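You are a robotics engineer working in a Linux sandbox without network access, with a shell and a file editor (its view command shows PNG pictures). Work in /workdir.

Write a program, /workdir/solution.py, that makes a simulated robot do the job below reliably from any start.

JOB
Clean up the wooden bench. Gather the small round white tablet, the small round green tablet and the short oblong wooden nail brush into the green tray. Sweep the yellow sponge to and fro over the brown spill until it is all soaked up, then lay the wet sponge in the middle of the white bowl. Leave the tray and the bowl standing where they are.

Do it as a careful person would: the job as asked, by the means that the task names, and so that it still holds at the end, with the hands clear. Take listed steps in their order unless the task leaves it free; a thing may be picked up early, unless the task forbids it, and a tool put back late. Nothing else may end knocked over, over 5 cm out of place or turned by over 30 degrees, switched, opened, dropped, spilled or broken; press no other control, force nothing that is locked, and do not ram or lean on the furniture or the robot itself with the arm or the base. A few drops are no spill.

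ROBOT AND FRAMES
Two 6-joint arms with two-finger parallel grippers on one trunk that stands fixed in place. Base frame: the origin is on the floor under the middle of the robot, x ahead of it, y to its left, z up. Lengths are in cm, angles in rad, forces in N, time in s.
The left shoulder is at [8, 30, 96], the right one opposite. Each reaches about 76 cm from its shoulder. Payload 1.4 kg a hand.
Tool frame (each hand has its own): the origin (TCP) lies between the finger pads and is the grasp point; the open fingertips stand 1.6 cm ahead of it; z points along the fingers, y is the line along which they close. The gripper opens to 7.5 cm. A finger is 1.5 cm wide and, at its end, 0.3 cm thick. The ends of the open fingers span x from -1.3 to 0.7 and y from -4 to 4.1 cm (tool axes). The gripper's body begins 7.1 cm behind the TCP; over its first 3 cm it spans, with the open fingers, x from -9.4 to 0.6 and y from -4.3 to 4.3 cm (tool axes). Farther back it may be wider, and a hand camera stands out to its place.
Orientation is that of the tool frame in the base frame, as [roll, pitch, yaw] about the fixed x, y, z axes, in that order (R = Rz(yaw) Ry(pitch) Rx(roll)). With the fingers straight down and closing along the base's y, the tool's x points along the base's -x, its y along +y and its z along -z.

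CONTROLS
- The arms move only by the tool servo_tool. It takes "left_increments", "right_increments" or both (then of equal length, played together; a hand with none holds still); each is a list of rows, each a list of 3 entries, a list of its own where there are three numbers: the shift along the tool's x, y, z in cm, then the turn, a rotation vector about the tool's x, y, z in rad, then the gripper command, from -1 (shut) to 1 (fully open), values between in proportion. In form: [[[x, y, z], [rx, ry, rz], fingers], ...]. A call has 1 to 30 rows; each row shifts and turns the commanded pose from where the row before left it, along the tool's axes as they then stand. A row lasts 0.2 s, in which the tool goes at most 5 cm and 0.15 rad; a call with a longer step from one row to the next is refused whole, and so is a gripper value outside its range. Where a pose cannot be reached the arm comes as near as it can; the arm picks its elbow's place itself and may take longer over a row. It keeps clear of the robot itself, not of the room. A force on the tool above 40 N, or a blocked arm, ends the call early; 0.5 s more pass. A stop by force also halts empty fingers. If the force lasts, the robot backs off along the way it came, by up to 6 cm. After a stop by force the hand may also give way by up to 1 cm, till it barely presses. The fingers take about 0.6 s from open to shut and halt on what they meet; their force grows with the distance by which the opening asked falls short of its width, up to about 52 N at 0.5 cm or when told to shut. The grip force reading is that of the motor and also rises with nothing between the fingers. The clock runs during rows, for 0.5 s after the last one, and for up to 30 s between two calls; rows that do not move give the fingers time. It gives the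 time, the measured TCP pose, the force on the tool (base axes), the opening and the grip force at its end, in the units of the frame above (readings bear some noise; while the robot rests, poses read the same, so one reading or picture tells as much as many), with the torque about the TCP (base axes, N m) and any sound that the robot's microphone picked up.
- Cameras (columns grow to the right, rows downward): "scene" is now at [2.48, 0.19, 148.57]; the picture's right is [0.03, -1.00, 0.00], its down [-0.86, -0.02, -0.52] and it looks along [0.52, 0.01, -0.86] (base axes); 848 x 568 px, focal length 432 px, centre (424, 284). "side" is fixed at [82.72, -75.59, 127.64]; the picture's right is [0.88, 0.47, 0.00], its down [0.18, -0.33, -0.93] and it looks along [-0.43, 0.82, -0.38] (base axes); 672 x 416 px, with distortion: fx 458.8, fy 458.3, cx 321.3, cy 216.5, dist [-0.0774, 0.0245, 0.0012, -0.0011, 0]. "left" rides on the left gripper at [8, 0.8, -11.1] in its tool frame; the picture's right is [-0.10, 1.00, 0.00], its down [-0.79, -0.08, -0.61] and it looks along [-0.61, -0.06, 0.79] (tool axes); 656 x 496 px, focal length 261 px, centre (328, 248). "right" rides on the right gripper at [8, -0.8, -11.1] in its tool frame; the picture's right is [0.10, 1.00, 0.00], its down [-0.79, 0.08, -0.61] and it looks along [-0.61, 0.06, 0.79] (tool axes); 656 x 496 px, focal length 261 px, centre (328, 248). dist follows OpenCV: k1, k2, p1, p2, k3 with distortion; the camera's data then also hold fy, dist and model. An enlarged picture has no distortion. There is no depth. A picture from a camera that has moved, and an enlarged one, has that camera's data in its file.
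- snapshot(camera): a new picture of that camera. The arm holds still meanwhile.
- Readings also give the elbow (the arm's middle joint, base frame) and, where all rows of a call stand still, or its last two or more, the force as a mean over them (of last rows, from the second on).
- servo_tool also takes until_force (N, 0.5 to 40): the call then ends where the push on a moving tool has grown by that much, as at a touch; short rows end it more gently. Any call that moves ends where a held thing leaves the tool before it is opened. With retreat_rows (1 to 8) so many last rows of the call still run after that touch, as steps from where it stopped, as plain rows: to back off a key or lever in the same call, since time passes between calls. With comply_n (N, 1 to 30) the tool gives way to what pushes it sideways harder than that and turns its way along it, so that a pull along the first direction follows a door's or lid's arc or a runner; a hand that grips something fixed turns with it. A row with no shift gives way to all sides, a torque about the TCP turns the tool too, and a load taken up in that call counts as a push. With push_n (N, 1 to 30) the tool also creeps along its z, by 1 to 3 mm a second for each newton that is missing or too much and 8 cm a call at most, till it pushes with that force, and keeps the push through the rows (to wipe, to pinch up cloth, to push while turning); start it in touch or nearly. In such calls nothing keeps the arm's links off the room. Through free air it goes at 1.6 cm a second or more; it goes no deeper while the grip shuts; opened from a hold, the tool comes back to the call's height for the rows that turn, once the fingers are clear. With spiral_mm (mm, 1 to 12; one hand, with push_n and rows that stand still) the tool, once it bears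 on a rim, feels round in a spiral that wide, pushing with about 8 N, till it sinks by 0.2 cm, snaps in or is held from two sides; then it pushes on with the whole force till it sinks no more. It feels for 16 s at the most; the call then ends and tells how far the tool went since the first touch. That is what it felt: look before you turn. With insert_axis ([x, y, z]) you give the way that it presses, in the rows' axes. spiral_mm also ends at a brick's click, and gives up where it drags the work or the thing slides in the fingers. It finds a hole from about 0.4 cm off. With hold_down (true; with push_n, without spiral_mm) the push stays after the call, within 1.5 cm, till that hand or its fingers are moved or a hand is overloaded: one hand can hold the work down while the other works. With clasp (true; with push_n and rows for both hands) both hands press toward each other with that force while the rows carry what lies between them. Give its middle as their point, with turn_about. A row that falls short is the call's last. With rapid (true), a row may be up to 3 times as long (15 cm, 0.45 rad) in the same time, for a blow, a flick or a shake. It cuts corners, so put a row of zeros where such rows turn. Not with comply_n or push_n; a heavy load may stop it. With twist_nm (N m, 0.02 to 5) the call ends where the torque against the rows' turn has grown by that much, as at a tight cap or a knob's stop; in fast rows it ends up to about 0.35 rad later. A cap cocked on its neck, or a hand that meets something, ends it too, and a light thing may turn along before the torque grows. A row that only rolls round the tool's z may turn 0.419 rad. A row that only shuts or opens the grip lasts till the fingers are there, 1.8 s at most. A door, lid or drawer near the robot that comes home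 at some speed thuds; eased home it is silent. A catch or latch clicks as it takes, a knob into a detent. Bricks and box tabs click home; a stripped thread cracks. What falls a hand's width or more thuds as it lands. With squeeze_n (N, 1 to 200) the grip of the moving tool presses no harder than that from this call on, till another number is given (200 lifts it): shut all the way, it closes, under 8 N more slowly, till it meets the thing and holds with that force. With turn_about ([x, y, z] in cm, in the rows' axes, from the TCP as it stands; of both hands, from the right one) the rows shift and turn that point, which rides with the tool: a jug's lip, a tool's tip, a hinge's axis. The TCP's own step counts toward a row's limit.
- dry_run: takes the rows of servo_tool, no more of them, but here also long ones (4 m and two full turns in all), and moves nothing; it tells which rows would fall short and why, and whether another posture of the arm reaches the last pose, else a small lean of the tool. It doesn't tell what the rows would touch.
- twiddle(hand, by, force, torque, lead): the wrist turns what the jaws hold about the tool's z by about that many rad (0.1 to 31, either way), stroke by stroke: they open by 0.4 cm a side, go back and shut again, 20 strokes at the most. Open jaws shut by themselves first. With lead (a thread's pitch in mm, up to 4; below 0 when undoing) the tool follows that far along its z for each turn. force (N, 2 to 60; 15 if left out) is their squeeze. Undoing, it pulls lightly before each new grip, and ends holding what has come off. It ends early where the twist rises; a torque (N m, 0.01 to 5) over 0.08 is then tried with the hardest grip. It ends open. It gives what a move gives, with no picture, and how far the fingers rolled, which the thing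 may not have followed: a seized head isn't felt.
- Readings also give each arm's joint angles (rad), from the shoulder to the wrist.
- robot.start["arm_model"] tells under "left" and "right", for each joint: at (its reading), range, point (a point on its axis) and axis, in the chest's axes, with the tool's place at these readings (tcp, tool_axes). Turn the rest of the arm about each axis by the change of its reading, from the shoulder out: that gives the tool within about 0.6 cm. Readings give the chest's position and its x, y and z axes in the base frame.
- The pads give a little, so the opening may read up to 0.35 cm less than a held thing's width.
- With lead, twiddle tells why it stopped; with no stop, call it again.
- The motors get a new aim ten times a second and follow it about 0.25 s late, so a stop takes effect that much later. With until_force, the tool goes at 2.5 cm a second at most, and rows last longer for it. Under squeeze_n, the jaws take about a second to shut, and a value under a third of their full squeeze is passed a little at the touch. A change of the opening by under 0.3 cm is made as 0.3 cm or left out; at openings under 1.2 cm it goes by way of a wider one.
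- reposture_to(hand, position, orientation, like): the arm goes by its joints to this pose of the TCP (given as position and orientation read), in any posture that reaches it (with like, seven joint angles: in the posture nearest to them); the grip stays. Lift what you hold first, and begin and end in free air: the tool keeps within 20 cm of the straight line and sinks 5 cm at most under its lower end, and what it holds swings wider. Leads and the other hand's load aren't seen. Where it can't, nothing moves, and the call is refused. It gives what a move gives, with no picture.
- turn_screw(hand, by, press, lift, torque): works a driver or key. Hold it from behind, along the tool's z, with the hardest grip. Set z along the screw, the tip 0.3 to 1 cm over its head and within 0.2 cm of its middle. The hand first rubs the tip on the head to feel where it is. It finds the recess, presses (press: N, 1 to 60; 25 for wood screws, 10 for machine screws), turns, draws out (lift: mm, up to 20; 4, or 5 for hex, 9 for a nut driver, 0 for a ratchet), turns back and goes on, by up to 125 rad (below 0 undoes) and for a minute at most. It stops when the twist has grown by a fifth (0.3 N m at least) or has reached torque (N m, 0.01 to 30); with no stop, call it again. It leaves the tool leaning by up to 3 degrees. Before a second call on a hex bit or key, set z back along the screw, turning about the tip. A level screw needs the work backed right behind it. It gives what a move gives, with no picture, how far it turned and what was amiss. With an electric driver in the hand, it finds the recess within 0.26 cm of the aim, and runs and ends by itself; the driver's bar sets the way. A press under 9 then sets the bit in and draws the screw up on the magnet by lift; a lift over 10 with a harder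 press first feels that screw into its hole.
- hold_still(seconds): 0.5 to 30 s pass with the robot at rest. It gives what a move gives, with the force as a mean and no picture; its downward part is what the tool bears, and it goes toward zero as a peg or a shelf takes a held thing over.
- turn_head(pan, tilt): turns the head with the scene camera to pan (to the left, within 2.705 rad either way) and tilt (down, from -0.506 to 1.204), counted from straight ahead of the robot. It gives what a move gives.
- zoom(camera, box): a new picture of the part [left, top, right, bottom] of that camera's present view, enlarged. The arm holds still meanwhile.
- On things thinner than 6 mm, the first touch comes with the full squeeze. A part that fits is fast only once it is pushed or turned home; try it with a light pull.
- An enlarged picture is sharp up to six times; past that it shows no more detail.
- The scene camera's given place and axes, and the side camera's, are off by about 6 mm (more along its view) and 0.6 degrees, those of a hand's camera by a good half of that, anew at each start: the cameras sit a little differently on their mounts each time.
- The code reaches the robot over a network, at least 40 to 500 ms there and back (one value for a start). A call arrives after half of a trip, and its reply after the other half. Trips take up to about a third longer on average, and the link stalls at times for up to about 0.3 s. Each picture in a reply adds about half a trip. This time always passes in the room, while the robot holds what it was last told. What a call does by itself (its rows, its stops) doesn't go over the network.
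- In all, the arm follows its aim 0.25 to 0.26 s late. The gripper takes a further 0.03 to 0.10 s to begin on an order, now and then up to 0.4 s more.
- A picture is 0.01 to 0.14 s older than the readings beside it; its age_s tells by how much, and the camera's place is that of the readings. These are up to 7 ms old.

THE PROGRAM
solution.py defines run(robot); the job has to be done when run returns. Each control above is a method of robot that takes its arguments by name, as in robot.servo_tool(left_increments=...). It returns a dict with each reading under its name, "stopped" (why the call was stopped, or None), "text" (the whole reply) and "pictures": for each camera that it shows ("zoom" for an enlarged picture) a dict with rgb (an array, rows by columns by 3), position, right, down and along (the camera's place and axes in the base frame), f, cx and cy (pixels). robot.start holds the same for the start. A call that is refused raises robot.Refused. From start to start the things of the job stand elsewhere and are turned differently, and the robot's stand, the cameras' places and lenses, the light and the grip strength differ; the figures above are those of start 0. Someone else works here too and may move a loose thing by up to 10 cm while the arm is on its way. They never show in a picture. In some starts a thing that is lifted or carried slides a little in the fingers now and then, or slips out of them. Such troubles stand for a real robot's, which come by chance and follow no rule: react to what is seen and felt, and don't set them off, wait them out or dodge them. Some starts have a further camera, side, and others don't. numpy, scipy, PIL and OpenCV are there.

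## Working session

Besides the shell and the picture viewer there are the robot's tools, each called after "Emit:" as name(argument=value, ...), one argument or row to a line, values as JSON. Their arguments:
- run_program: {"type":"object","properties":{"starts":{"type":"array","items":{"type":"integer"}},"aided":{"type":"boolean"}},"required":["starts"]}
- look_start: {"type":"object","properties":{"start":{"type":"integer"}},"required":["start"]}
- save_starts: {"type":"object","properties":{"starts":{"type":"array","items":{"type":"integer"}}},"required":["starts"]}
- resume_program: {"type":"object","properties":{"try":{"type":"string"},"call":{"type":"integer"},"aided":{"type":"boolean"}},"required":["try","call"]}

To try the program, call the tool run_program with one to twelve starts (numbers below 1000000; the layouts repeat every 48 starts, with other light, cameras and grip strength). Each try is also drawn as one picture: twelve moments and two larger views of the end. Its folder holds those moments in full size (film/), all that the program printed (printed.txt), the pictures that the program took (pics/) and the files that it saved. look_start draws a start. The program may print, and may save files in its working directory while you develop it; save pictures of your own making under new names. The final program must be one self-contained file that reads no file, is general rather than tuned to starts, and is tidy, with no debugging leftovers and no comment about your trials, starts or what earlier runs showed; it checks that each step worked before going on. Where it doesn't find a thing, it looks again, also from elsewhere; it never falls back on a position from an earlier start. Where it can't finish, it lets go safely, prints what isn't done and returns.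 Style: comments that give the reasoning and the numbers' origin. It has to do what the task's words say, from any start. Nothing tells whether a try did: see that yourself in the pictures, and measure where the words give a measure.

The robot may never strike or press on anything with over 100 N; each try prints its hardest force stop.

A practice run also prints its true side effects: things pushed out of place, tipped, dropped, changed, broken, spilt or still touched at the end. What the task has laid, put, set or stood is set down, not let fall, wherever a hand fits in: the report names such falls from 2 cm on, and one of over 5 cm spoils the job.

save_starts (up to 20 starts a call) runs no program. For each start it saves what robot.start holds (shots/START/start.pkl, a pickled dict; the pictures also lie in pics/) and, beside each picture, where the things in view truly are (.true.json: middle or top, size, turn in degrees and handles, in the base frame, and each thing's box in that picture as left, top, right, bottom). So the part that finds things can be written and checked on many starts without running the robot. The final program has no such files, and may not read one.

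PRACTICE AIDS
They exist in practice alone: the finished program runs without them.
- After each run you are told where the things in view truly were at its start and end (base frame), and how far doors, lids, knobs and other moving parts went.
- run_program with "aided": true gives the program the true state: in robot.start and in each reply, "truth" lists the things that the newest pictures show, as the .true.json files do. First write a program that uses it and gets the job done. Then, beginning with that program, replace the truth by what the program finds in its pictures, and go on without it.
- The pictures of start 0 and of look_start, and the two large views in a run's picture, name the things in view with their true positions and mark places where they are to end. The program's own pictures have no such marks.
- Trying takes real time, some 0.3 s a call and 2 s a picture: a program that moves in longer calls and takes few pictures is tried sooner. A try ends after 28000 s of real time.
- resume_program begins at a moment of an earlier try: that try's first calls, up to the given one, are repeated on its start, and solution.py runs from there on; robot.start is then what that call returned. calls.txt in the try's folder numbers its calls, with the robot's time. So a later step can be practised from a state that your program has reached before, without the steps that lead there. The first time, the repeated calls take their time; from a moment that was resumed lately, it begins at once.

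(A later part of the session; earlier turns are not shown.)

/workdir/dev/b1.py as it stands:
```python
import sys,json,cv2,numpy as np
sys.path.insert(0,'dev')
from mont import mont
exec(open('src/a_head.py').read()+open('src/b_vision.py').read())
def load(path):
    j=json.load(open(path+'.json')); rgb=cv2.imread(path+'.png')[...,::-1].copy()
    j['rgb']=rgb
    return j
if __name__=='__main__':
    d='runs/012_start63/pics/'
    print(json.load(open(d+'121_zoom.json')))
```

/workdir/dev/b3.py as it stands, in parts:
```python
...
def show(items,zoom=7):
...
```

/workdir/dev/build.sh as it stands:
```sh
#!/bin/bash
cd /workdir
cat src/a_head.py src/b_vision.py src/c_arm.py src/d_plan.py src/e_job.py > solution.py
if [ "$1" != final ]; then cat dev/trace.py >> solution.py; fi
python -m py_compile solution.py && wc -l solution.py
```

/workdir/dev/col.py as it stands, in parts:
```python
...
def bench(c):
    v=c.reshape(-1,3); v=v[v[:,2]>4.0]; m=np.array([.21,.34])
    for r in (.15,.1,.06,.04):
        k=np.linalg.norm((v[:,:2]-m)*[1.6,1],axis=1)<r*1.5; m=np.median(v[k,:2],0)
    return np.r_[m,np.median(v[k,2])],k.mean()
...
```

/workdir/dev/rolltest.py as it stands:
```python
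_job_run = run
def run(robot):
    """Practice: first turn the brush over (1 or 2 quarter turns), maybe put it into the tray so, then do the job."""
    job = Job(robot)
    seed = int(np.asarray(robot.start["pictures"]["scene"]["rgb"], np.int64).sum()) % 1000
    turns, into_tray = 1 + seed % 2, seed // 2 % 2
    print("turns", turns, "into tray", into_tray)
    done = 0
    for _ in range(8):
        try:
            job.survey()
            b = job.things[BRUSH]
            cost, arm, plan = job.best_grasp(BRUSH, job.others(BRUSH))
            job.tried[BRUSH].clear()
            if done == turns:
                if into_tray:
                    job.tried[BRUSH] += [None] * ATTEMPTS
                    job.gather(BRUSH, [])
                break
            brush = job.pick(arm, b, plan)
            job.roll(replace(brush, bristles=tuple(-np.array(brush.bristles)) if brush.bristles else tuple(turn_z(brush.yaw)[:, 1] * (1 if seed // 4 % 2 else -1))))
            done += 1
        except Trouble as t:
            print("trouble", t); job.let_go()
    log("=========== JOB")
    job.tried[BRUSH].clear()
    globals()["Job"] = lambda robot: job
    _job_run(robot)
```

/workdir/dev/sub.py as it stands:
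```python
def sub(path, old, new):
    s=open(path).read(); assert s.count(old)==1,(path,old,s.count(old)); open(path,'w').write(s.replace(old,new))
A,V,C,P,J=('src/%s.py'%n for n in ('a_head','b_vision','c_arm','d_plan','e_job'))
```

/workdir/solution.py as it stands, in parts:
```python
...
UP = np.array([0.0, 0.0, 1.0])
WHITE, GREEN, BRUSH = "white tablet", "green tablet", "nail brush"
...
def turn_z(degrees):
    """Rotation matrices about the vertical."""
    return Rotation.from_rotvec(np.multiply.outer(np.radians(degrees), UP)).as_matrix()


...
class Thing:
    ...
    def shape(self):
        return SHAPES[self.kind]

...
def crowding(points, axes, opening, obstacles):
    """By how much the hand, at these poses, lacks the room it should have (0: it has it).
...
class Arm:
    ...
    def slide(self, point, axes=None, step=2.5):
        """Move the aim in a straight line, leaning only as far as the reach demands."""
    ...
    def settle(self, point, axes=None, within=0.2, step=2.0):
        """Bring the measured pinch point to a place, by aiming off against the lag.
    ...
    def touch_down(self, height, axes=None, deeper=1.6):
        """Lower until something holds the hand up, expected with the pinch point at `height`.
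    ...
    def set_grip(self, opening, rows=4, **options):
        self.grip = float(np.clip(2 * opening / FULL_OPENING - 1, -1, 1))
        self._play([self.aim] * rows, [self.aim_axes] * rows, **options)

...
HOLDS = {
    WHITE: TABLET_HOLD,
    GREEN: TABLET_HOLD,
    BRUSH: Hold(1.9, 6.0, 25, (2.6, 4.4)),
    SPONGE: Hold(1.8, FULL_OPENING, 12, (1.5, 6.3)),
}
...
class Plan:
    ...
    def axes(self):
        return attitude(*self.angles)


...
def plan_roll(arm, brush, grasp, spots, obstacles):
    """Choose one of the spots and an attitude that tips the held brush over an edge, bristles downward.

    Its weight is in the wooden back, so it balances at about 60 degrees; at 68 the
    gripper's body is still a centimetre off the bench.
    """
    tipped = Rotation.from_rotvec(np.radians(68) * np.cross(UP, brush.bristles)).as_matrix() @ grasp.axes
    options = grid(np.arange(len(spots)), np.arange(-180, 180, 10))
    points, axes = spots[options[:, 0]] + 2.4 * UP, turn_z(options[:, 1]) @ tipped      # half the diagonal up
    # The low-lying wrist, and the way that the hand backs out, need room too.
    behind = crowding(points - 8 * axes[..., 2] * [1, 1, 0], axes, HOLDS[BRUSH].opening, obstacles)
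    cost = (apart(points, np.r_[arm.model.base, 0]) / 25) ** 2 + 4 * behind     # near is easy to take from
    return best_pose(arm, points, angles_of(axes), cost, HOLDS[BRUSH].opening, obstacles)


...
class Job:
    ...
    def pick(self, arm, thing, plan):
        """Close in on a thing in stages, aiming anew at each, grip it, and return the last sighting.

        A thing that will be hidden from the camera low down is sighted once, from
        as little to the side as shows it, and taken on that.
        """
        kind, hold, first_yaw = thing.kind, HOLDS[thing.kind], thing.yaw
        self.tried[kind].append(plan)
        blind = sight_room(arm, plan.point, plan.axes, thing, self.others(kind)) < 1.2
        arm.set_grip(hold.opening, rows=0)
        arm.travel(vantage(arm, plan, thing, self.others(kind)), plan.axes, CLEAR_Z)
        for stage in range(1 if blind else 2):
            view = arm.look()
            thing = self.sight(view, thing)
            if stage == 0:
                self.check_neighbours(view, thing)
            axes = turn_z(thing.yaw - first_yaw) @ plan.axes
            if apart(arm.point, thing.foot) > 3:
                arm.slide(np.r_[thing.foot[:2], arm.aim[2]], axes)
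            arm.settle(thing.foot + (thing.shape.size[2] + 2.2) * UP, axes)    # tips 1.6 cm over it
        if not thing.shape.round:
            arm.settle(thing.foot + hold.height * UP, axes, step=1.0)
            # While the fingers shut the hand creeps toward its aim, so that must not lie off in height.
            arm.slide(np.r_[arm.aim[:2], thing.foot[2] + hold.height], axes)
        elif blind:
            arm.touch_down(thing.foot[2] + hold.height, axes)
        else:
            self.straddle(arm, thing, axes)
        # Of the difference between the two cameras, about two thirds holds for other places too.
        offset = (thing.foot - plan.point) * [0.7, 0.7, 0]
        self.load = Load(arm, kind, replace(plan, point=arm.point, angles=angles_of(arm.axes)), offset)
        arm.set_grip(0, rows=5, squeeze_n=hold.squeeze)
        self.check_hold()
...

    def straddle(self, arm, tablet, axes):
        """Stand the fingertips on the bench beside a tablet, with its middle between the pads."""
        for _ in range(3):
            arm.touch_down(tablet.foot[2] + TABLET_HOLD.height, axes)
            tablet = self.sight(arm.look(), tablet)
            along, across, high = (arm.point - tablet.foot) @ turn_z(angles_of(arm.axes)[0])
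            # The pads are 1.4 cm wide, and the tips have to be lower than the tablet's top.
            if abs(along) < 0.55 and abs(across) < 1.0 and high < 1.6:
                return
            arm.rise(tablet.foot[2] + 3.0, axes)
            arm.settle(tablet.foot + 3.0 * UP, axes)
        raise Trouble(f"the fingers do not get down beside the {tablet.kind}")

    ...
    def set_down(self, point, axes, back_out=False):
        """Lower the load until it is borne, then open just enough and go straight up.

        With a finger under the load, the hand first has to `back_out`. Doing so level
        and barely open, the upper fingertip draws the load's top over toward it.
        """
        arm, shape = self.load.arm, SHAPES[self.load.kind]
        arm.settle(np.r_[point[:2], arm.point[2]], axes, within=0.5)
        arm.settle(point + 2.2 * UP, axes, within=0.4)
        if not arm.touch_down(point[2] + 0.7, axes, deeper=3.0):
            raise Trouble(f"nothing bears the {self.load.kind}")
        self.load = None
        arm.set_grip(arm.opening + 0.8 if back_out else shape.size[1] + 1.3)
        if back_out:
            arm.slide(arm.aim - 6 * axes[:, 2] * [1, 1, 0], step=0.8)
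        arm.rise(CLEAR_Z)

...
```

```bash
cd /workdir && for s in 102 104 106 107; do echo == $s; grep "^roll\|^   nail\|PRINT\|JOB\|^set_down.*[ -]6[0-9]\.\]" runs/016_start$s/log.txt | cut -c1-120 | uniq; done
```

```text
== 102
PRINT turns 1 into tray 1
   nail [47.59  2.82 86.  ] yaw 20 m 0.79
roll nail [47.19  3.42 86.08] yaw 22 m 0.81 BRISTLES [-0.37  0.93  0.  ]
set_down [45.72 46.42 88.4 ] axes[ 45.   6. -69.]
   nail [45.26 47.09 86.  ] yaw 36 m 0.70 BRISTLES [ 0.59 -0.81 -0.  ]
PRINT trouble the nail brush is not in the fingers
   nail [45.39 46.92 86.  ] yaw 36 m 0.70 BRISTLES [ 0.59 -0.81 -0.  ]
PRINT trouble the nail brush is not where it was
   nail [45.57 41.65 86.  ] yaw 40 m 0.69 BRISTLES [ 0.64 -0.77 -0.  ]
PRINT trouble the nail brush is not in the fingers
   nail [45.68 41.45 86.  ] yaw 39 m 0.69 BRISTLES [ 0.63 -0.78 -0.  ]
PRINT trouble the nail brush is not in the fingers
   nail [45.8  41.38 86.  ] yaw 38 m 0.72 BRISTLES [ 0.62 -0.78 -0.  ]
=========== JOB
   nail [51.56 22.83 86.4 ] yaw 135 m 0.91 BRISTLES [-0.71 -0.7   0.  ]
   nail [51.53 22.83 86.4 ] yaw 134 m 0.91 BRISTLES [-0.71 -0.7   0.  ]
   nail [51.58 22.82 86.4 ] yaw 134 m 0.91 BRISTLES [-0.71 -0.7   0.  ]
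   nail [43.9  45.46 86.  ] yaw 97 m 0.74
   nail [52.2  22.19 86.4 ] yaw 103 m 0.91
   nail [52.2 22.2 86.4] yaw 103 m 0.91
== 104
PRINT turns 2 into tray 1
   nail [43.95  2.2  86.  ] yaw 98 m 0.72
roll nail [45.35  2.25 86.07] yaw 97 m 0.71 BRISTLES [-0.99 -0.12  0.  ]
set_down [40.98  2.04 88.4 ] axes[-58.   2.  68.]
   nail [38.85  1.16 86.  ] yaw 121 m 0.81 BRISTLES [ 0.86  0.51 -0.  ]
roll nail [40.33  1.53 86.  ] yaw 121 m 0.62 BRISTLES [-0.86 -0.51  0.  ]
set_down [41.03  2.26 88.4 ] axes[-59.   0.  68.]
   nail [38.28  1.83 86.  ] yaw 115 m 0.86 BRISTLES [ 0.9   0.43 -0.  ]
PRINT trouble the left arm stopped short (stopped in row 5 (left hand): the held thing left the tool; the commanded pose
   nail [38.66  1.8  86.  ] yaw 130 m 0.80 BRISTLES [-0.77 -0.64  0.  ]
=========== JOB
   nail [44.88 31.34 86.4 ] yaw 2 m 0.86 BRISTLES [ 0.03 -1.   -0.  ]
   nail [44.87 31.33 86.4 ] yaw 2 m 0.85 BRISTLES [-0.03  1.    0.  ]
   nail [44.84 31.33 86.4 ] yaw 2 m 0.86 BRISTLES [ 0.03 -1.   -0.  ]
PRINT Starting over, as the left arm stopped short (stopped in row 3 (left hand): the held thing left the tool; the comm
   nail [45.07 31.64 86.4 ] yaw 1 m 0.88 BRISTLES [ 0.02 -1.   -0.  ]
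   nail [39.79 14.04 86.  ] yaw 142 m 0.78 BRISTLES [-0.62 -0.78  0.  ]
   nail [38.93 12.88 86.  ] yaw 136 m 0.74
   nail [44.53 31.79 86.4 ] yaw 3 m 0.89
== 106
PRINT turns 2 into tray 0
   nail [40.79  9.82 86.  ] yaw 86 m 0.74
roll nail [41.21  7.3  86.55] yaw 85 m 0.74 BRISTLES [ 1.   -0.09 -0.  ]
set_down [46.3  16.24 88.4 ] axes[ 95.   0. -68.]
   nail [45.98 17.21 86.  ] yaw 97 m 0.82
roll nail [47.83 15.49 86.13] yaw 97 m 0.51 BRISTLES [-0.99 -0.13  0.  ]
set_down [47.29 16.8  88.4 ] axes[-58.  -2.  68.]
   nail [47.59 18.2  86.  ] yaw 118 m 0.85 BRISTLES [ 0.88  0.47 -0.  ]
=========== JOB
   nail [47.59 18.21 86.  ] yaw 118 m 0.86 BRISTLES [ 0.88  0.47 -0.  ]
   nail [47.59 18.19 86.  ] yaw 119 m 0.86 BRISTLES [ 0.88  0.48 -0.  ]
   nail [47.58 18.18 86.  ] yaw 118 m 0.86 BRISTLES [ 0.88  0.47 -0.  ]
   nail [49.4  20.43 86.  ] yaw 134 m 0.55
   nail [51.36 13.93 86.  ] yaw 129 m 0.80 BRISTLES [ 0.78  0.63 -0.  ]
   nail [48.48 19.46 86.  ] yaw 145 m 0.81 BRISTLES [-0.57 -0.82  0.  ]
   nail [49.71 20.65 86.  ] yaw 167 m 0.80 BRISTLES [-0.22 -0.97  0.  ]
   nail [45.25 17.55 86.  ] yaw 133 m 0.78
   nail [47.49 38.79 86.4 ] yaw 137 m 0.91
   nail [47.5  38.79 86.4 ] yaw 137 m 0.91
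== 107
PRINT turns 1 into tray 1
   nail [43.45  8.78 86.  ] yaw 82 m 0.82
roll nail [44.95  8.39 85.96] yaw 83 m 0.68 BRISTLES [ 0.99 -0.11 -0.  ]
set_down [45.05 53.73 88.4 ] axes[ 54.  -0. -68.]
   nail [42.98 55.11 86.  ] yaw 60 m 0.74 BRISTLES [ 0.87 -0.49 -0.  ]
=========== JOB
   nail [51.6  30.06 86.4 ] yaw -2 m 0.89 BRISTLES [-0.03 -1.   -0.  ]
   nail [51.61 30.06 86.4 ] yaw -2 m 0.89 BRISTLES [-0.03 -1.   -0.  ]
   nail [51.62 30.08 86.4 ] yaw -2 m 0.89 BRISTLES [-0.03 -1.   -0.  ]
   nail [42.76  9.22 86.  ] yaw 128 m 0.80
   nail [51.32 29.56 86.4 ] yaw -1 m 0.91
```

```bash
cd /workdir && sed -n 76,100p runs/016_start108/log.txt | cut -c1-175 | grep -v "^   \(bowl\|white\|green\|spong\|spill\)\|find \(white\|green\|sponge\)"; echo ...; sed -n 293,372p runs/016_start108/log.txt | cut -c1-175 | grep -v "^   \(bowl\|white\|green\|spong\|spill\)\|find \(white\|green\|sponge\)"; ls runs/016_start108/pics/*.png | xargs -n1 basename | tr '\n' ' '
```

```text
   nail [38.91 15.37 86.  ] yaw 86 m 0.86 BRISTLES [ 1.   -0.07 -0.  ]
gather nail brush []
pick left nail [38.91 15.37 86.  ] yaw 86 m 0.86 BRISTLES [ 1.   -0.07 -0.  ] plan[38.91 15.37 87.9 ] [265.77   0.     0.  ] cost 0.12
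    set_grip 6.00 -> None at [17.94 51.85 97.07] lag [-0.06 -0.15  0.07] ang [59.  0.  0.] w 4.16 t 114
    rise 95.03 -> None at [17.94 51.85 97.07] lag [-0.06 -0.15  0.07] ang [59.  0.  0.] w 4.16 t 114
    travel [38.91 15.37 95.  ] axes[-94.  -0.   0.] 95.00 -> None at [38.87 15.34 95.1 ] lag [-0.04 -0.03  0.1 ] ang [-94.   0.   0.] w 5.97 t 122
  find nail brush hand -> nail [38.73 16.43 86.52] yaw 82 m 0.41 BRISTLES [-0.99  0.14  0.  ]
    settle [38.73 16.43 92.12] axes[-98.  -0.   0.] -> None at [38.74 16.34 92.12] lag [-0.06 -0.37 -0.29] ang [-98.  -0.  -0.] w 5.97 t 125
  find nail brush hand -> None
PRINT trouble the nail brush is not where it was
let_go
    rise 95.00 -> None at [38.65 16.5  95.26] lag [-0.16 -0.21 -0.54] ang [-98.  -0.  -1.] w 5.97 t 128
    rise 95.00 -> None at [ 18.03 -51.85  96.97] lag [ 0.03  0.15 -0.03] ang [-60.   0.  -0.] w 7.49 t 128
    rise 95.06 -> None at [38.65 16.5  95.26] lag [-0.16 -0.21 -0.54] ang [-98.  -0.  -1.] w 5.97 t 128
    travel [18. 52. 97.] axes[60. -0.  0.] 95.00 -> None at [17.93 51.97 96.96] lag [-0.07 -0.04 -0.04] ang [59. -1.  0.] w 5.97 t 133
survey -> None 
   tray[46.87 32.16 86.  ] yaw 162 m 0.83
...
   nail [38.9  15.35 86.  ] yaw 85 m 0.87 BRISTLES [ 1.   -0.08 -0.  ]
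    set_grip 6.00 -> None at [18.33 52.04 96.98] lag [ 0.33  0.04 -0.02] ang [59. -0.  0.] w 4.26 t 325
    rise 95.01 -> None at [18.33 52.04 96.98] lag [ 0.33  0.04 -0.02] ang [59. -0.  0.] w 4.26 t 325
    travel [38.9  15.35 95.  ] axes[-95.  -0.   0.] 95.00 -> None at [38.61 15.55 95.13] lag [-0.29  0.2   0.13] ang [-94.   0.  -0.] w 5.94 t 333
  find nail brush hand -> nail [38.51 15.51 85.94] yaw 85 m 0.50
    settle [38.51 15.51 91.54] axes[-95.  -0.   0.] -> None at [38.45 15.41 91.62] lag [-0.24 -0.    0.48] ang [-95.   0.   0.] w 5.94 t 336
  find nail brush hand -> nail [38.75 16.85 86.51] yaw 83 m 0.41 BRISTLES [-0.99  0.12  0.  ]
    settle [38.75 16.85 92.11] axes[-97.  -0.   0.] -> None at [38.66 16.87 92.07] lag [-0.49 -0.19 -0.45] ang [-97.  -0.  -0.] w 5.94 t 340
    settle [38.75 16.85 88.41] axes[-97.  -0.   0.] -> None at [38.97 16.74 88.65] lag [-0.19 -0.29  0.53] ang [-97.   0.   1.] w 5.94 t 347
    set_grip 0 -> None at [38.85 16.78 88.61] lag [-0.31 -0.25  0.2 ] ang [-97.   0.   0.] w 2.74 t 351
    rise 96.40 -> None at [38.64 16.92 96.41] lag [-0.53 -0.12 -0.79] ang [-97.  -0.  -1.] w 2.74 t 353
    rise 94.56 -> None at [38.64 16.92 96.41] lag [-0.53 -0.12 -0.79] ang [-97.  -0.  -1.] w 2.74 t 353
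    travel [42.  16.  96.9] axes[-47.  -0.  68.] 94.50 -> None at [41.74 15.91 98.4 ] lag [-0.27 -0.1  -0.09] ang [-47.  -0.  67.] w 2.74 t 357
    settle [41.9  17.05 98.4 ] axes[-47.  -0.  68.] -> None at [41.66 16.63 97.78] lag [-0.38 -0.47 -0.62] ang [-48.  -1.  67.] w 2.74 t 358
    settle [41.9  17.05 90.6 ] axes[-47.  -0.  68.] -> None at [41.84 17.25 90.41] lag [-0.36 -0.52 -0.19] ang [-48.  -0.  67.] w 2.74 t 361
    touch_down 89.10 axes[-47.  -0.  68.] -> True at [42.   17.43 88.42] lag [-0.2  -0.35  0.15] ang [-48.  -0.  69.] w 2.74 t 366
    set_grip 3.54 -> None at [41.9  17.5  88.27] lag [-0.3  -0.28  0.  ] ang [-48.  -0.  69.] w 3.56 t 368
    rise 95.00 -> None at [37.95 13.9  95.48] lag [-0.16 -0.07 -0.32] ang [-48.  -1.  69.] w 3.56 t 372
    rise 99.01 -> None at [37.91 14.01 99.38] lag [-0.21  0.04 -0.43] ang [-48.  -1.  69.] w 3.56 t 374
    travel [18. 52. 97.] axes[60. -0.  0.] 95.00 -> None at [17.86 52.18 97.06] lag [-0.14  0.18  0.06] ang [60. -0.  0.] w 3.56 t 379
survey -> None 
   tray[46.86 32.11 86.  ] yaw 162 m 0.82
   nail [43.43 16.07 86.  ] yaw 133 m 0.82 BRISTLES [-0.73 -0.68  0.  ]
    set_grip 6.00 -> None at [17.86 52.18 97.06] lag [-0.14  0.18  0.06] ang [60. -0.  0.] w 3.56 t 379
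    rise 95.03 -> None at [17.86 52.18 97.06] lag [-0.14  0.18  0.06] ang [60. -0.  0.] w 3.56 t 379
    travel [43.43 16.07 95.  ] axes[-47.  -0.   0.] 95.00 -> None at [42.97 15.76 95.23] lag [-0.47 -0.31  0.23] ang [-47.   1.  -0.] w 6.04 t 386
  find nail brush hand -> nail [42.34 15.58 85.42] yaw 131 m 0.73 BRISTLES [-0.75 -0.66  0.  ]
    settle [42.34 15.58 91.02] axes[-49.  -0.   0.] -> None at [42.32 15.61 90.79] lag [-0.39  0.06 -0.04] ang [-49.  -0.  -0.] w 6.04 t 392
  find nail brush hand -> nail [42.3  15.59 85.53] yaw 131 m 0.66 BRISTLES [-0.76 -0.65  0.  ]
    settle [42.3  15.59 91.13] axes[-49.  -0.   0.] -> None at [42.11 15.6  90.83] lag [-0.38  0.04 -0.3 ] ang [-49.  -0.  -0.] w 6.04 t 394
    settle [42.3  15.59 87.43] axes[-49.  -0.   0.] -> None at [42.18 15.59 87.3 ] lag [-0.28 -0.18  0.42] ang [-50.   0.   0.] w 6.04 t 397
    set_grip 0 -> None at [42.16 15.66 87.52] lag [-0.3  -0.1   0.09] ang [-50.   0.   0.] w 3.37 t 402
    rise 96.40 -> None at [42.18 15.61 96.74] lag [-0.28 -0.16 -0.46] ang [-50.   1.   0.] w 3.37 t 403
    rise 94.53 -> None at [42.18 15.61 96.74] lag [-0.28 -0.16 -0.46] ang [-50.   1.   0.] w 3.37 t 403
    travel [42.  16.  96.9] axes[-49.  -0.  68.] 94.50 -> None at [41.63 15.94 97.95] lag [-0.38 -0.07 -0.52] ang [-50.  -1.  67.] w 3.37 t 406
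    settle [41.21 15.67 97.95] axes[-49.  -0.  68.] -> None at [41.07 15.52 97.7 ] lag [-0.32 -0.18 -0.25] ang [-50.   0.  67.] w 3.37 t 408
    settle [41.21 15.67 90.6 ] axes[-49.  -0.  68.] -> None at [40.98 15.55 90.91] lag [-0.39 -0.21  0.31] ang [-50.   1.  67.] w 3.37 t 410
    touch_down 89.10 axes[-49.  -0.  68.] -> True at [41.15 15.57 87.97] lag [-0.21 -0.19  0.48] ang [-50.   0.  69.] w 3.37 t 416
    set_grip 4.17 -> None at [41.24 15.6  88.3 ] lag [-0.13 -0.15  0.81] ang [-50.  -0.  70.] w 4.16 t 418
    rise 95.00 -> None at [36.84 11.99 95.36] lag [-0.31 -0.15 -0.44] ang [-50.  -1.  68.] w 4.16 t 422
    rise 99.00 -> None at [36.81 11.94 99.41] lag [-0.34 -0.2  -0.39] ang [-50.  -1.  68.] w 4.16 t 424
TEXT heard: thud, thud
    travel [18. 52. 97.] axes[60. -0.  0.] 95.00 -> None at [17.78 52.14 96.97] lag [-0.22  0.14 -0.03] ang [60. -0.  1.] w 4.16 t 428
  find nail brush head -> None
  find nail brush head -> None
  find nail brush head -> None
  find nail brush head -> None
  find nail brush head -> None
  find nail brush head -> None
    rise 100.05 -> None at [ 17.72  51.96 100.57] lag [-0.28 -0.04 -0.28] ang [60. -0.  1.] w 4.16 t 442
    travel [ 42.  50. 103.] axes[-10.  15.   0.] 100.00 -> None at [ 41.34  50.06 103.4 ] lag [-0.66  0.06  0.4 ] ang [-10.  16.   1.] w 4.16 t 445
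  find nail brush hand -> None
    rise 100.06 -> None at [ 41.34  50.06 103.4 ] lag [-0.66  0.06  0.4 ] ang [-10.  16.   1.] w 4.16 t 445
    travel [ 46.  30. 103.] axes[ 0. 15.  0.] 100.00 -> None at [ 45.77  29.81 102.65] lag [-0.23 -0.19 -0.35] ang [-1. 14. -0.] w 4.16 t 449
  find nail brush hand -> None
    rise 100.03 -> None at [ 45.77  29.81 102.65] lag [-0.23 -0.19 -0.35] ang [-1. 14. -0.] w 4.16 t 449
    travel [ 42.   4. 103.] axes[10. 15. -0.] 100.00 -> None at [ 41.56   4.04 103.48] lag [-0.44  0.04  0.48] ang [11. 19. -5.] w 4.16 t 452
  find nail brush hand -> None
    rise 100.34 -> None at [ 41.56   4.04 103.48] lag [-0.44  0.04  0.48] ang [11. 19. -5.] w 4.16 t 452
    travel [ 40.   4. 103.] axes[-50.  15.   0.] 100.00 -> None at [ 39.71   4.06 102.98] lag [-0.29  0.06 -0.02] ang [-50.  16.   0.] w 4.16 t 456
  find nail brush hand -> None
    rise 95.03 -> None at [ 39.71   4.06 102.98] lag [-0.29  0.06 -0.02] ang [-50.  16.   0.] w 4.16 t 456
    travel [18. 52. 97.] axes[60. -0.  0.] 95.00 -> None at [18.05 52.15 97.03] lag [0.05 0.15 0.03] ang [59. -0. -0.] w 4.16 t 462
    rise 100.02 -> None at [ 18.08 -51.94 100.85] lag [0.08 0.06 0.03] ang [-60.   0.  -0.] w 7.49 t 464
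    travel [ 42. -50. 103.] axes[10. 15. -0.] 100.00 -> None at [ 41.9  -50.27 103.15] lag [-0.1  -0.27  0.15] ang [10. 16. -1.] w 7.49 t 467
    rise 95.07 -> None at [ 41.9  -50.27 103.15] lag [-0.1  -0.27  0.15] ang [10. 16. -1.] w 7.49 t 467
    travel [ 18. -52.  97.] axes[-60.  -0.   0.] 95.00 -> None at [ 17.95 -51.86  96.98] lag [-0.05  0.14 -0.02] ang [-60.  -0.   0.] w 7.49 t 471
survey -> None 
   tray[46.91 32.31 86.  ] yaw 162 m 0.83
000_left.png 000_right.png 000_scene.png 000_side.png 008_scene.png 011_left.png 018_left.png 044_scene.png 047_left.png 053_left.png 079_scene.png 082_left.png 085_left.png 090_scene.png 092_left.png 096_left.png 101_scene.png 103_left.png 107_left.png 112_scene.png 114_left.png 118_left.png 122_scene.png 124_left.png 126_left.png 131_scene.png 133_left.png 136_left.png 141_scene.png 143_left.png 145_left.png 153_left.png 158_scene.png 170_scene.png 172_left.png 178_left.png 188_left.png 193_scene.png 204_scene.png 206_left.png 209_left.png 236_scene.png 238_left.png 243_left.png 266_scene.png 267_zoom.png 268_zoom.png 269_zoom.png 271_scene.png 273_scene.png 276_left.png 278_left.png 280_left.png 282_left.png 287_right.png 291_scene.png 292_zoom.png 293_zoom.png 294_zoom.png 296_scene.png 298_scene.png 301_left.png 303_left.png 305_left.png 307_left.png 312_right.png 316_scene.png 317_zoom.png 318_zoom.png 319_zoom.png 321_scene.png 323_scene.png 326_left.png 328_left.png 330_left.png 332_left.png 336_right.png 339_right.png 341_right.png 343_right.png 347_scene.png 348_zoom.png 349_zoom.png 350_zoom.png 352_scene.png 354_scene.png 357_left.png 359_left.png 361_left.png 363_left.png 367_right.png 372_scene.png 373_zoom.png 374_zoom.png 375_zoom.png 377_scene.png 379_scene.png 382_left.png 384_left.png 386_left.png 388_left.png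 392_right.png 394_right.png 397_right.png 401_scene.png 402_zoom.png 403_zoom.png 404_zoom.png 406_scene.png 408_scene.png 411_left.png 413_left.png 415_left.png 417_left.png 421_right.png 425_scene.png 426_zoom.png 427_zoom.png 428_zoom.png 430_scene.png 432_scene.png 435_left.png 437_left.png 439_left.png 441_left.png 445_right.png 447_right.png 449_right.png 451_right.png 456_scene.png 457_zoom.png 458_zoom.png 459_zoom.png 461_scene.png 463_scene.png 466_left.png 468_left.png 470_left.png 472_left.png 476_right.png 478_right.png 480_right.png 483_zoom.png 486_right.png 490_right.png 510_zoom.png 511_right.png 523_scene.png 524_zoom.png 525_zoom.png 526_zoom.png 528_scene.png 530_scene.png 533_left.png 535_left.png 537_left.png 539_left.png 543_right.png 546_zoom.png 
```

View /workdir/runs/016_start108/film.png

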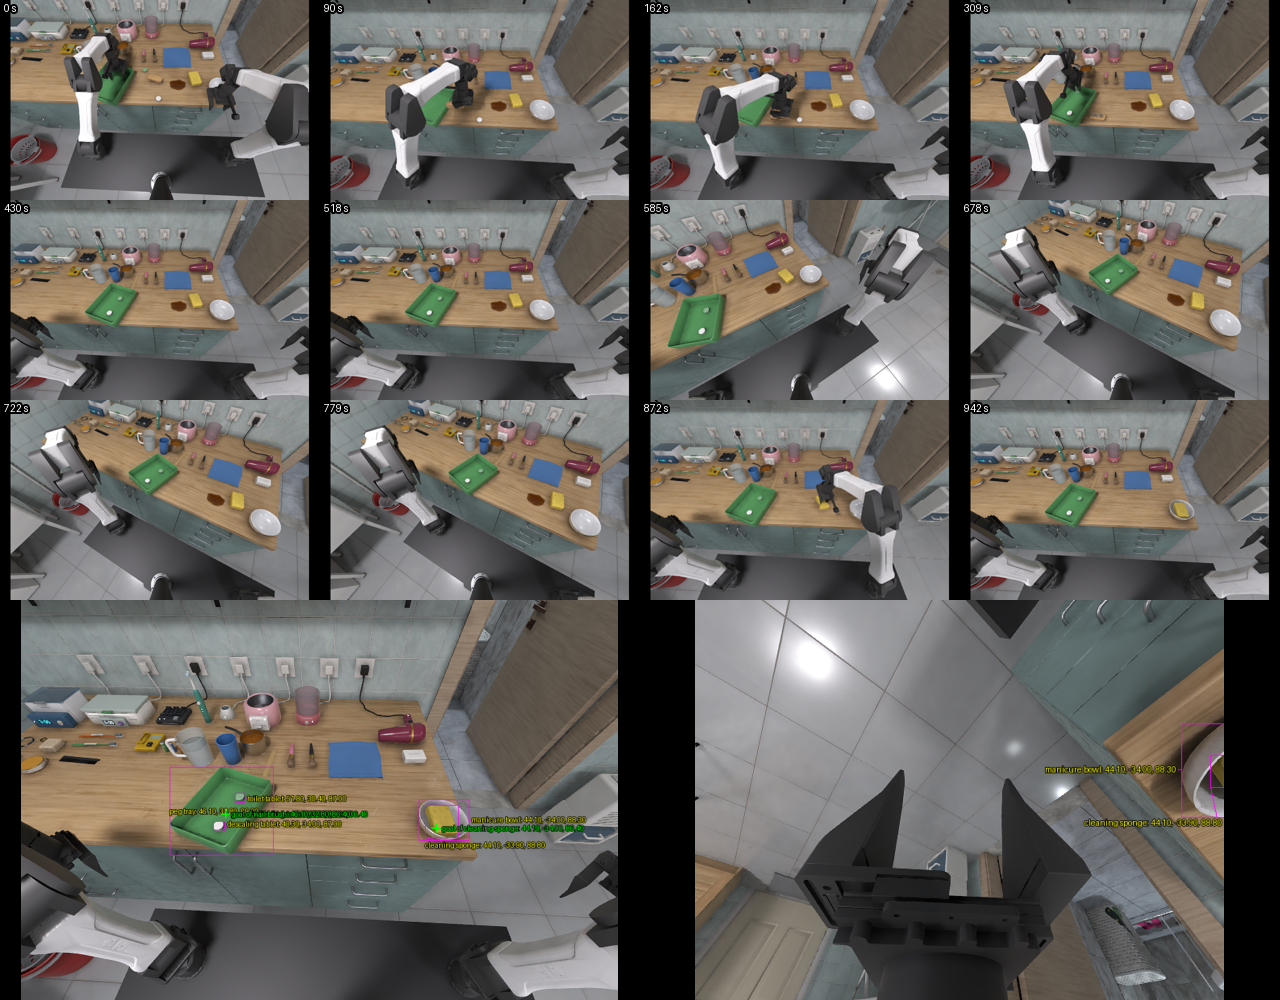

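```bash
cd /workdir && python - <<'EOF'
import sys; sys.path.insert(0,'dev')
from b3 import *
d='016_start108/pics/'
show([(d+n,(38.7,15.4),86) for n in ('082_left','085_left','096_left','206_left')],9)
EOF
```

```text
/pics/082_left (array([38.91, 16.41, 86.55]), array([-1. ,  0.1,  0. ])) (array([38.91, 16.41, 86.55]), np.float64(0.41)) [0.  0.  0.  0.2 0.8 0.9 0.6 0.7 0.5 0.  0. ]
/pics/085_left None (array([26.82, 23.51, 85.28]), np.float64(0.49)) [1.  1.  1.  1.  1.  1.  1.  1.  1.  0.1 0. ]
/pics/096_left None (array([26.98, 23.6 , 85.33]), np.float64(0.46)) [1. 1. 1. 1. 1. 1. 1. 1. 1. 0. 0.]
/pics/206_left (array([38.81, 16.28, 86.38]), array([-1. ,  0.2,  0. ])) (array([38.81, 16.28, 86.38]), np.float64(0.41)) [0.  0.  0.  0.5 0.7 0.8 0.6 0.8 0.5 0.  0.1]
```

View /workdir/dev/a.png

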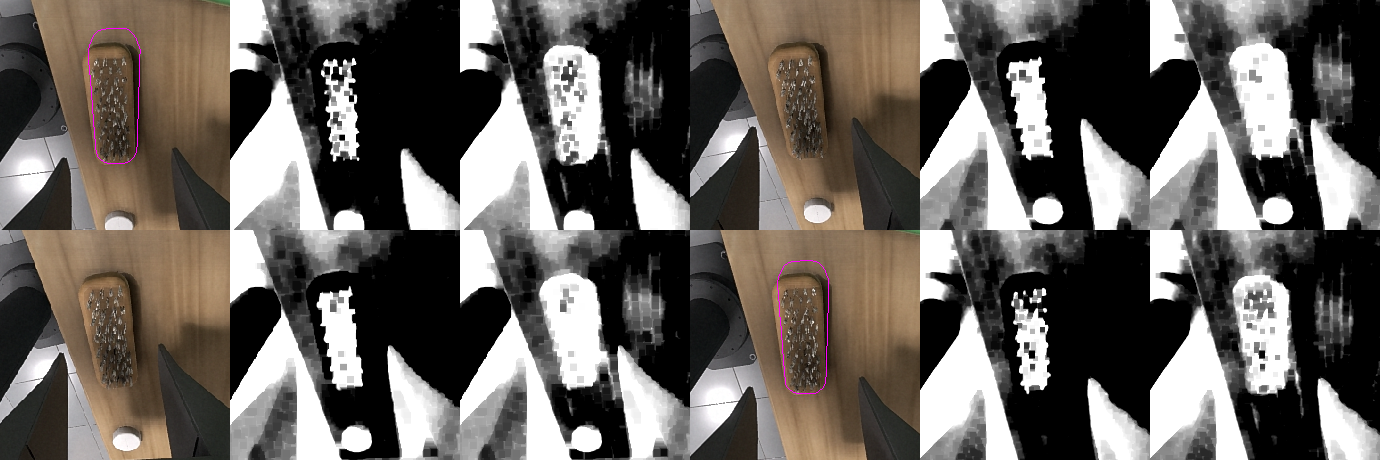

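```bash
cd /workdir && python - <<'EOF'
import sys; sys.path.insert(0,'dev')
from sub import *
sub(J,'''        With a finger under the load, the hand first has to `back_out`. Doing so level
        and barely open, the upper fingertip draws the load's top over toward it.
''','''        With a finger under the load, the hand has to `back_out` along the fingers
        first, and wider open, or the load would jam between them and come along.
''')
sub(J,'''        arm.set_grip(arm.opening + 0.8 if back_out else shape.size[1] + 1.3)
        if back_out:
            arm.slide(arm.aim - 6 * axes[:, 2] * [1, 1, 0], step=0.8)
''','''        arm.set_grip(shape.size[1] + (2.0 if back_out else 1.3))
        if back_out:
            arm.slide(arm.aim - 6 * axes[:, 2], step=1.0)
''')
sub(J,'''        A thing that will be hidden from the camera low down is sighted once, from
        as little to the side as shows it, and taken on that.
''','''        A thing that will be hidden from the camera low down is sighted once and
        taken on that. So is an overturned brush, whose outline is ragged close up.
''')
sub(J,'''        for stage in range(1 if blind else 2):
''','''        for stage in range(2):
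''')
sub(J,'''            arm.settle(thing.foot + (thing.shape.size[2] + 2.2) * UP, axes)    # tips 1.6 cm over it
        if not thing.shape.round:
            arm.settle(thing.foot + hold.height * UP, axes, step=1.0)
            # While the fingers shut the hand creeps toward its aim, so that must not lie off in height.
            arm.slide(np.r_[arm.aim[:2], thing.foot[2] + hold.height], axes)
''','''            arm.settle(thing.foot + (thing.shape.size[2] + 2.2) * UP, axes)    # tips 1.6 cm over it
            if blind or thing.bristles:
                break
        if not thing.shape.round:
            self.enclose(arm, thing, axes)
''')
sub(J,'''    def straddle(self, arm, tablet, axes):
''','''    def enclose(self, arm, thing, axes):
        """Bring the pads down beside an oblong thing, to the height at which it is held."""
        point = thing.foot + HOLDS[thing.kind].height * UP
        arm.settle(point, axes, step=1.0)
        # A brush that is to be rolled is held by its upper half only, so that it will rest on the
        # bench rather than on the lower finger. That height is felt, with the tips on the bench.
        if thing.bristles and arm.touch_down(thing.foot[2] + 0.8, axes, deeper=2.5):
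            point[2] = arm.point[2] + thing.shape.size[2] / 2
            arm.settle(point, axes, step=1.0)
        # While the fingers shut the hand creeps toward its aim, so that must not lie off in height.
        arm.slide(np.r_[arm.aim[:2], point[2]], axes)

    def straddle(self, arm, tablet, axes):
''')
sub(P,'''it balances at about 60 degrees; at 68 the''','''it balances at about 60 degrees; at 70 the''')
sub(P,'''np.radians(68)''','''np.radians(70)''')
sub(P,'''    points, axes = spots[options[:, 0]] + 2.4 * UP, turn_z(options[:, 1]) @ tipped      # half the diagonal up
    # The low-lying wrist, and the way that the hand backs out, need room too.
    behind = crowding(points - 8 * axes[..., 2] * [1, 1, 0], axes, HOLDS[BRUSH].opening, obstacles)
''','''    axes = turn_z(options[:, 1]) @ tipped
    ahead = axes[..., 2] * [1, 1, 0]
    # Half its diagonal up, and beyond the spot by as much as the lower finger will drag it back.
    points = spots[options[:, 0]] + 2.4 * UP + 1.5 * ahead
    # The low-lying wrist, and the way that the hand backs out, need room too.
    behind = crowding(points - 8 * ahead, axes, HOLDS[BRUSH].opening, obstacles)
''')
EOF
dev/build.sh && cat dev/rolltest.py >> solution.py
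```

```text
1314 solution.py
```

Emit:
run_program(
  starts=[108,106,102,109,110],
  aided=true,
)

```text
start 108: the program ran to its end; ended at 554 s after 293 calls; force stops 0; side effects: nail brush tipped; peg tray was pushed out of place; picture: runs/017_start108/film.png
truly, at the start (base frame, cm): descaling tablet middle [37.1, 2.8, 86.6], turned 88.0 degrees; peg tray top [46.1, 32.6, 86.4], turned 162.0 degrees; toilet tablet middle [59.4, 13.1, 86.6], turned -120.0 degrees; nail brush middle [50.9, 5.6, 87.7], turned 71.0 degrees; cleaning sponge middle [52.0, -20.0, 87.7]; manicure bowl top [44.1, -34.0, 86.4], turned 167.0 degrees; peg tray middle [46.1, 32.6, 89.0], turned 162.0 degrees; manicure bowl middle [44.1, -34.0, 88.3], turned 167.0 degrees; wax spatula middle [70.0, 23.5, 86.1], turned -94.0 degrees; rinsing beaker middle [71.0, 38.0, 91.0], turned -90.0 degrees; blush brush middle [73.9, 15.6, 87.4], turned -85.0 degrees; wax pot middle [79.2, 34.4, 89.8], turned -110.0 degrees; measuring jug middle [69.6, 52.3, 92.0], turned -80.0 degrees; right bench top drawer middle [53.8, -18.0, 73.6], slid to 0.0 (shut 0.0, open 34.3); powder brush middle [74.0, 7.4, 87.4], turned -85.0 degrees; battery middle [75.0, 56.9, 88.5], turned -90.0 degrees
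truly, at the end (base frame, cm): descaling tablet middle [39.1, 29.2, 87.0], turned 99.0 degrees; peg tray top [45.5, 25.7, 86.4], turned 147.0 degrees; toilet tablet middle [49.8, 19.0, 87.0], turned -130.0 degrees; nail brush middle [44.9, 10.5, 87.7], turned -30.0 degrees; cleaning sponge middle [44.1, -33.8, 88.8]; manicure bowl top [44.1, -34.0, 86.4], turned 167.0 degrees; manicure bowl middle [44.1, -34.0, 88.3], turned 167.0 degrees; peg tray middle [45.5, 25.7, 89.0], turned 147.0 degrees
truly, parts that move: right bench top drawer slides from 0 (shut) to 343 (open) mm: 0 at the start, 0 to 0 on the way, 0 at the end; right bench second drawer slides from 0 (shut) to 343 (open) mm: 0 at the start, 0 to 0 on the way, 0 at the end; brush washer button button slides from 0 (shut) to 3 (open) mm: -0 at the start, -0 to -0 on the way, -0 at the end; bench cupboard right door turns from 0 (shut) to 100 (open) degrees: 0 at the start, 0 to 0 on the way, 0 at the end; wax warmer dial turns from 0 (shut) to 180 (open) degrees: 0 at the start, 0 to 0 on the way, 0 at the end
turns 2 into tray 1
Starting over, as something is under the left hand.
Starting over, as something is under the left hand.
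Starting over, as something is under the left hand.
Starting over, as something is under the left hand.
Starting over, as something is under the left hand.
Starting over, as something is under the left hand.
Starting over, as something is under the left hand.
Not done: the nail brush is not in the tray, or is overturned.

start 106: the program ran to its end; ended at 314 s after 205 calls; force stops 0; side effects: nail brush tipped; picture: runs/017_start106/film.png
truly, at the start (base frame, cm): descaling tablet middle [42.9, -0.7, 86.6], turned -121.0 degrees; peg tray top [51.0, 36.7, 86.4], turned -109.0 degrees; toilet tablet middle [58.6, 4.9, 86.6], turned -170.0 degrees; nail brush middle [40.6, 9.1, 87.7], turned 86.0 degrees; cleaning sponge middle [57.0, -20.0, 87.7]; manicure bowl top [50.3, -34.0, 86.4], turned 15.0 degrees; manicure bowl middle [50.3, -34.0, 88.3], turned 15.0 degrees; peg tray middle [51.0, 36.7, 89.0], turned -109.0 degrees; right bench top drawer middle [58.8, -18.0, 73.6], slid to 0.0 (shut 0.0, open 34.3); right bench second drawer middle [58.7, -18.0, 59.3], slid to 0.0 (shut 0.0, open 34.3); bench cupboard right door middle [41.9, 27.1, 45.8], turned to 0.0 degrees (shut 0.0, open 100.0); wax spatula middle [75.0, 23.5, 86.1], turned -94.0 degrees
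truly, at the end (base frame, cm): descaling tablet middle [52.5, 40.9, 87.0], turned -66.0 degrees; peg tray top [51.2, 37.2, 86.4], turned -108.0 degrees; toilet tablet middle [49.4, 29.8, 87.0], turned -114.0 degrees; nail brush middle [50.1, 36.0, 88.2], turned 136.0 degrees; cleaning sponge middle [50.5, -34.1, 89.0]; manicure bowl top [50.3, -34.0, 86.4], turned 15.0 degrees; peg tray middle [51.2, 37.2, 89.0], turned -108.0 degrees; manicure bowl middle [50.3, -34.0, 88.3], turned 15.0 degrees
truly, parts that move: right bench top drawer slides from 0 (shut) to 343 (open) mm: 0 at the start, 0 to 0 on the way, 0 at the end; right bench second drawer slides from 0 (shut) to 343 (open) mm: 0 at the start, 0 to 0 on the way, 0 at the end; bench cupboard right door turns from 0 (shut) to 100 (open) degrees: 0 at the start, 0 to 0 on the way, 0 at the end; brush washer button button slides from 0 (shut) to 3 (open) mm: -0 at the start, -0 to -0 on the way, -0 at the end; hair dryer slide switch slides from 0 (shut) to 24 (open) mm: 0 at the start, 0 to 0 on the way, 0 at the end
turns 2 into tray 1
trouble the left arm stopped short (stopped in row 5 (left hand): the held thing left the tool; the commanded pose is now the measured one)

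start 102: the program ran to its end; ended at 376 s after 198 calls; force stops 0; side effects: none; picture: runs/017_start102/film.png
truly, at the start (base frame, cm): descaling tablet middle [41.9, -5.0, 86.6], turned 117.0 degrees; peg tray top [51.0, 22.2, 86.4], turned 165.0 degrees; toilet tablet middle [61.9, -1.9, 86.6], turned 147.0 degrees; nail brush middle [47.1, 3.2, 87.7], turned 20.0 degrees; cleaning sponge middle [57.0, -20.0, 87.7]; manicure bowl top [49.4, -35.7, 86.4], turned 156.0 degrees; manicure bowl middle [49.4, -35.7, 88.3], turned 156.0 degrees; peg tray middle [51.0, 22.2, 89.0], turned 165.0 degrees; right bench top drawer middle [58.8, -18.0, 73.6], slid to 0.0 (shut 0.0, open 34.3); right bench second drawer middle [58.7, -18.0, 59.3], slid to 0.0 (shut 0.0, open 34.3); bench cupboard right door middle [41.9, 27.1, 45.8], turned to 0.0 degrees (shut 0.0, open 100.0)
truly, at the end (base frame, cm): descaling tablet middle [43.9, 23.6, 87.0], turned 147.0 degrees; peg tray top [51.3, 22.8, 86.4], turned 164.0 degrees; toilet tablet middle [58.7, 22.2, 87.0], turned 163.0 degrees; nail brush middle [51.8, 23.1, 88.1], turned -121.0 degrees; cleaning sponge middle [49.4, -35.6, 88.8]; manicure bowl top [49.4, -35.7, 86.4], turned 156.0 degrees; manicure bowl middle [49.4, -35.7, 88.3], turned 156.0 degrees
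truly, parts that move: right bench top drawer slides from 0 (shut) to 343 (open) mm: 0 at the start, 0 to 0 on the way, 0 at the end; right bench second drawer slides from 0 (shut) to 343 (open) mm: 0 at the start, 0 to 0 on the way, 0 at the end; bench cupboard right door turns from 0 (shut) to 100 (open) degrees: 0 at the start, 0 to 0 on the way, 0 at the end; battery tester switch turns from -7 (shut) to 7 (open) degrees: -7 at the start, -7 to -7 on the way, -7 at the end; wax warmer dial turns from 0 (shut) to 180 (open) degrees: 0 at the start, 0 to 0 on the way, 0 at the end; brush washer button button slides from 0 (shut) to 3 (open) mm: -0 at the start, -0 to -0 on the way, -0 at the end; hair dryer slide switch slides from 0 (shut) to 24 (open) mm: 0 at the start, 0 to 0 on the way, 0 at the end
turns 1 into tray 1

start 109: the program ran to its end; ended at 541 s after 330 calls; force stops 0; side effects: nail brush tipped; picture: runs/017_start109/film.png
truly, at the start (base frame, cm): descaling tablet middle [49.9, -3.5, 86.6], turned -6.0 degrees; peg tray top [52.7, 25.6, 86.4], turned -91.0 degrees; toilet tablet middle [67.9, 12.0, 86.6], turned 156.0 degrees; nail brush middle [46.7, 3.2, 87.7], turned 14.0 degrees; cleaning sponge middle [57.0, -25.0, 87.7]; manicure bowl top [61.4, -38.3, 86.4], turned 94.0 degrees; peg tray middle [52.7, 25.6, 89.0], turned -91.0 degrees; manicure bowl middle [61.4, -38.3, 88.3], turned 94.0 degrees; right bench top drawer middle [58.8, -23.0, 73.6], slid to 0.0 (shut 0.0, open 34.3); right bench second drawer middle [58.7, -23.0, 59.3], slid to 0.0 (shut 0.0, open 34.3); curd soap bar middle [79.5, -37.0, 87.3], turned -86.0 degrees; face cloth middle [78.3, -14.2, 86.3], its own corners [[67.6,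 -4.5, 86.5], [68.4, -24.2, 86.3], [88.3, -23.5, 86.3], [87.5, -3.8, 86.4]], 100% lying open
truly, at the end (base frame, cm): descaling tablet middle [52.6, 31.1, 87.0], turned 52.0 degrees; peg tray top [52.6, 25.7, 86.4], turned -91.0 degrees; toilet tablet middle [53.6, 18.9, 87.0], turned -176.0 degrees; nail brush middle [48.4, 17.5, 88.2], turned -42.0 degrees; cleaning sponge middle [61.6, -38.5, 88.8]; manicure bowl top [61.4, -38.3, 86.4], turned 94.0 degrees; peg tray middle [52.6, 25.7, 89.0], turned -91.0 degrees
truly, parts that move: right bench top drawer slides from 0 (shut) to 343 (open) mm: 0 at the start, 0 to 0 on the way, 0 at the end; right bench second drawer slides from 0 (shut) to 343 (open) mm: 0 at the start, 0 to 0 on the way, 0 at the end; wax warmer dial turns from 0 (shut) to 180 (open) degrees: 0 at the start, 0 to 0 on the way, 0 at the end; brush washer button button slides from 0 (shut) to 3 (open) mm: -0 at the start, -0 to -0 on the way, -0 at the end; hair dryer slide switch slides from 0 (shut) to 24 (open) mm: 0 at the start, 0 to 0 on the way, 0 at the end
turns 1 into tray 1
Starting over, as the bowl is not where it was.
Starting over, as the bowl is not where it was.
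Starting over, as the bowl is not where it was.
Starting over, as the bowl is not where it was.
Starting over, as the bowl is not where it was.
Starting over, as the bowl is not where it was.

start 110: the program ran to its end; ended at 357 s after 200 calls; force stops 0; side effects: none; picture: runs/017_start110/film.png
truly, at the start (base frame, cm): descaling tablet middle [41.1, -0.6, 86.6], turned -108.0 degrees; peg tray top [54.3, 30.4, 86.4], turned -81.0 degrees; toilet tablet middle [55.2, 1.3, 86.6], turned 16.0 degrees; nail brush middle [43.1, 9.5, 87.7], turned 64.0 degrees; cleaning sponge middle [57.0, -20.0, 87.7]; manicure bowl top [56.4, -35.7, 86.4], turned 38.0 degrees; manicure bowl middle [56.4, -35.7, 88.3], turned 38.0 degrees; peg tray middle [54.3, 30.4, 89.0], turned -81.0 degrees; right bench top drawer middle [58.8, -18.0, 73.6], slid to 0.0 (shut 0.0, open 34.3); right bench second drawer middle [58.7, -18.0, 59.3], slid to 0.0 (shut 0.0, open 34.3); curd soap bar middle [79.5, -32.0, 87.3], turned -86.0 degrees; face cloth middle [78.3, -9.2, 86.3], its own corners [[67.6, 0.5, 86.5], [68.4, -19.2, 86.3], [88.3, -18.5, 86.3], [87.5, 1.2, 86.4]], 100% lying open; bench cupboard right door middle [41.9, 27.1, 45.8], turned to 0.0 degrees (shut 0.0, open 100.0); wax spatula middle [75.0, 23.5, 86.1], turned -94.0 degrees
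truly, at the end (base frame, cm): descaling tablet middle [52.6, 38.2, 87.0], turned -85.0 degrees; peg tray top [54.4, 30.9, 86.4], turned -82.0 degrees; toilet tablet middle [55.2, 25.1, 87.0], turned 45.0 degrees; nail brush middle [52.2, 30.3, 88.1], turned -134.0 degrees; cleaning sponge middle [56.4, -35.9, 88.7]; manicure bowl top [56.4, -35.7, 86.4], turned 38.0 degrees; peg tray middle [54.4, 30.9, 89.0], turned -82.0 degrees; manicure bowl middle [56.4, -35.7, 88.3], turned 38.0 degrees
truly, parts that move: right bench top drawer slides from 0 (shut) to 343 (open) mm: 0 at the start, 0 to 0 on the way, 0 at the end; right bench second drawer slides from 0 (shut) to 343 (open) mm: 0 at the start, 0 to 0 on the way, 0 at the end; bench cupboard right door turns from 0 (shut) to 100 (open) degrees: 0 at the start, 0 to 0 on the way, 0 at the end; battery tester switch turns from -7 (shut) to 7 (open) degrees: -7 at the start, -7 to -7 on the way, -7 at the end; wax warmer dial turns from 0 (shut) to 180 (open) degrees: 0 at the start, 0 to 0 on the way, 0 at the end
turns 1 into tray 1
```

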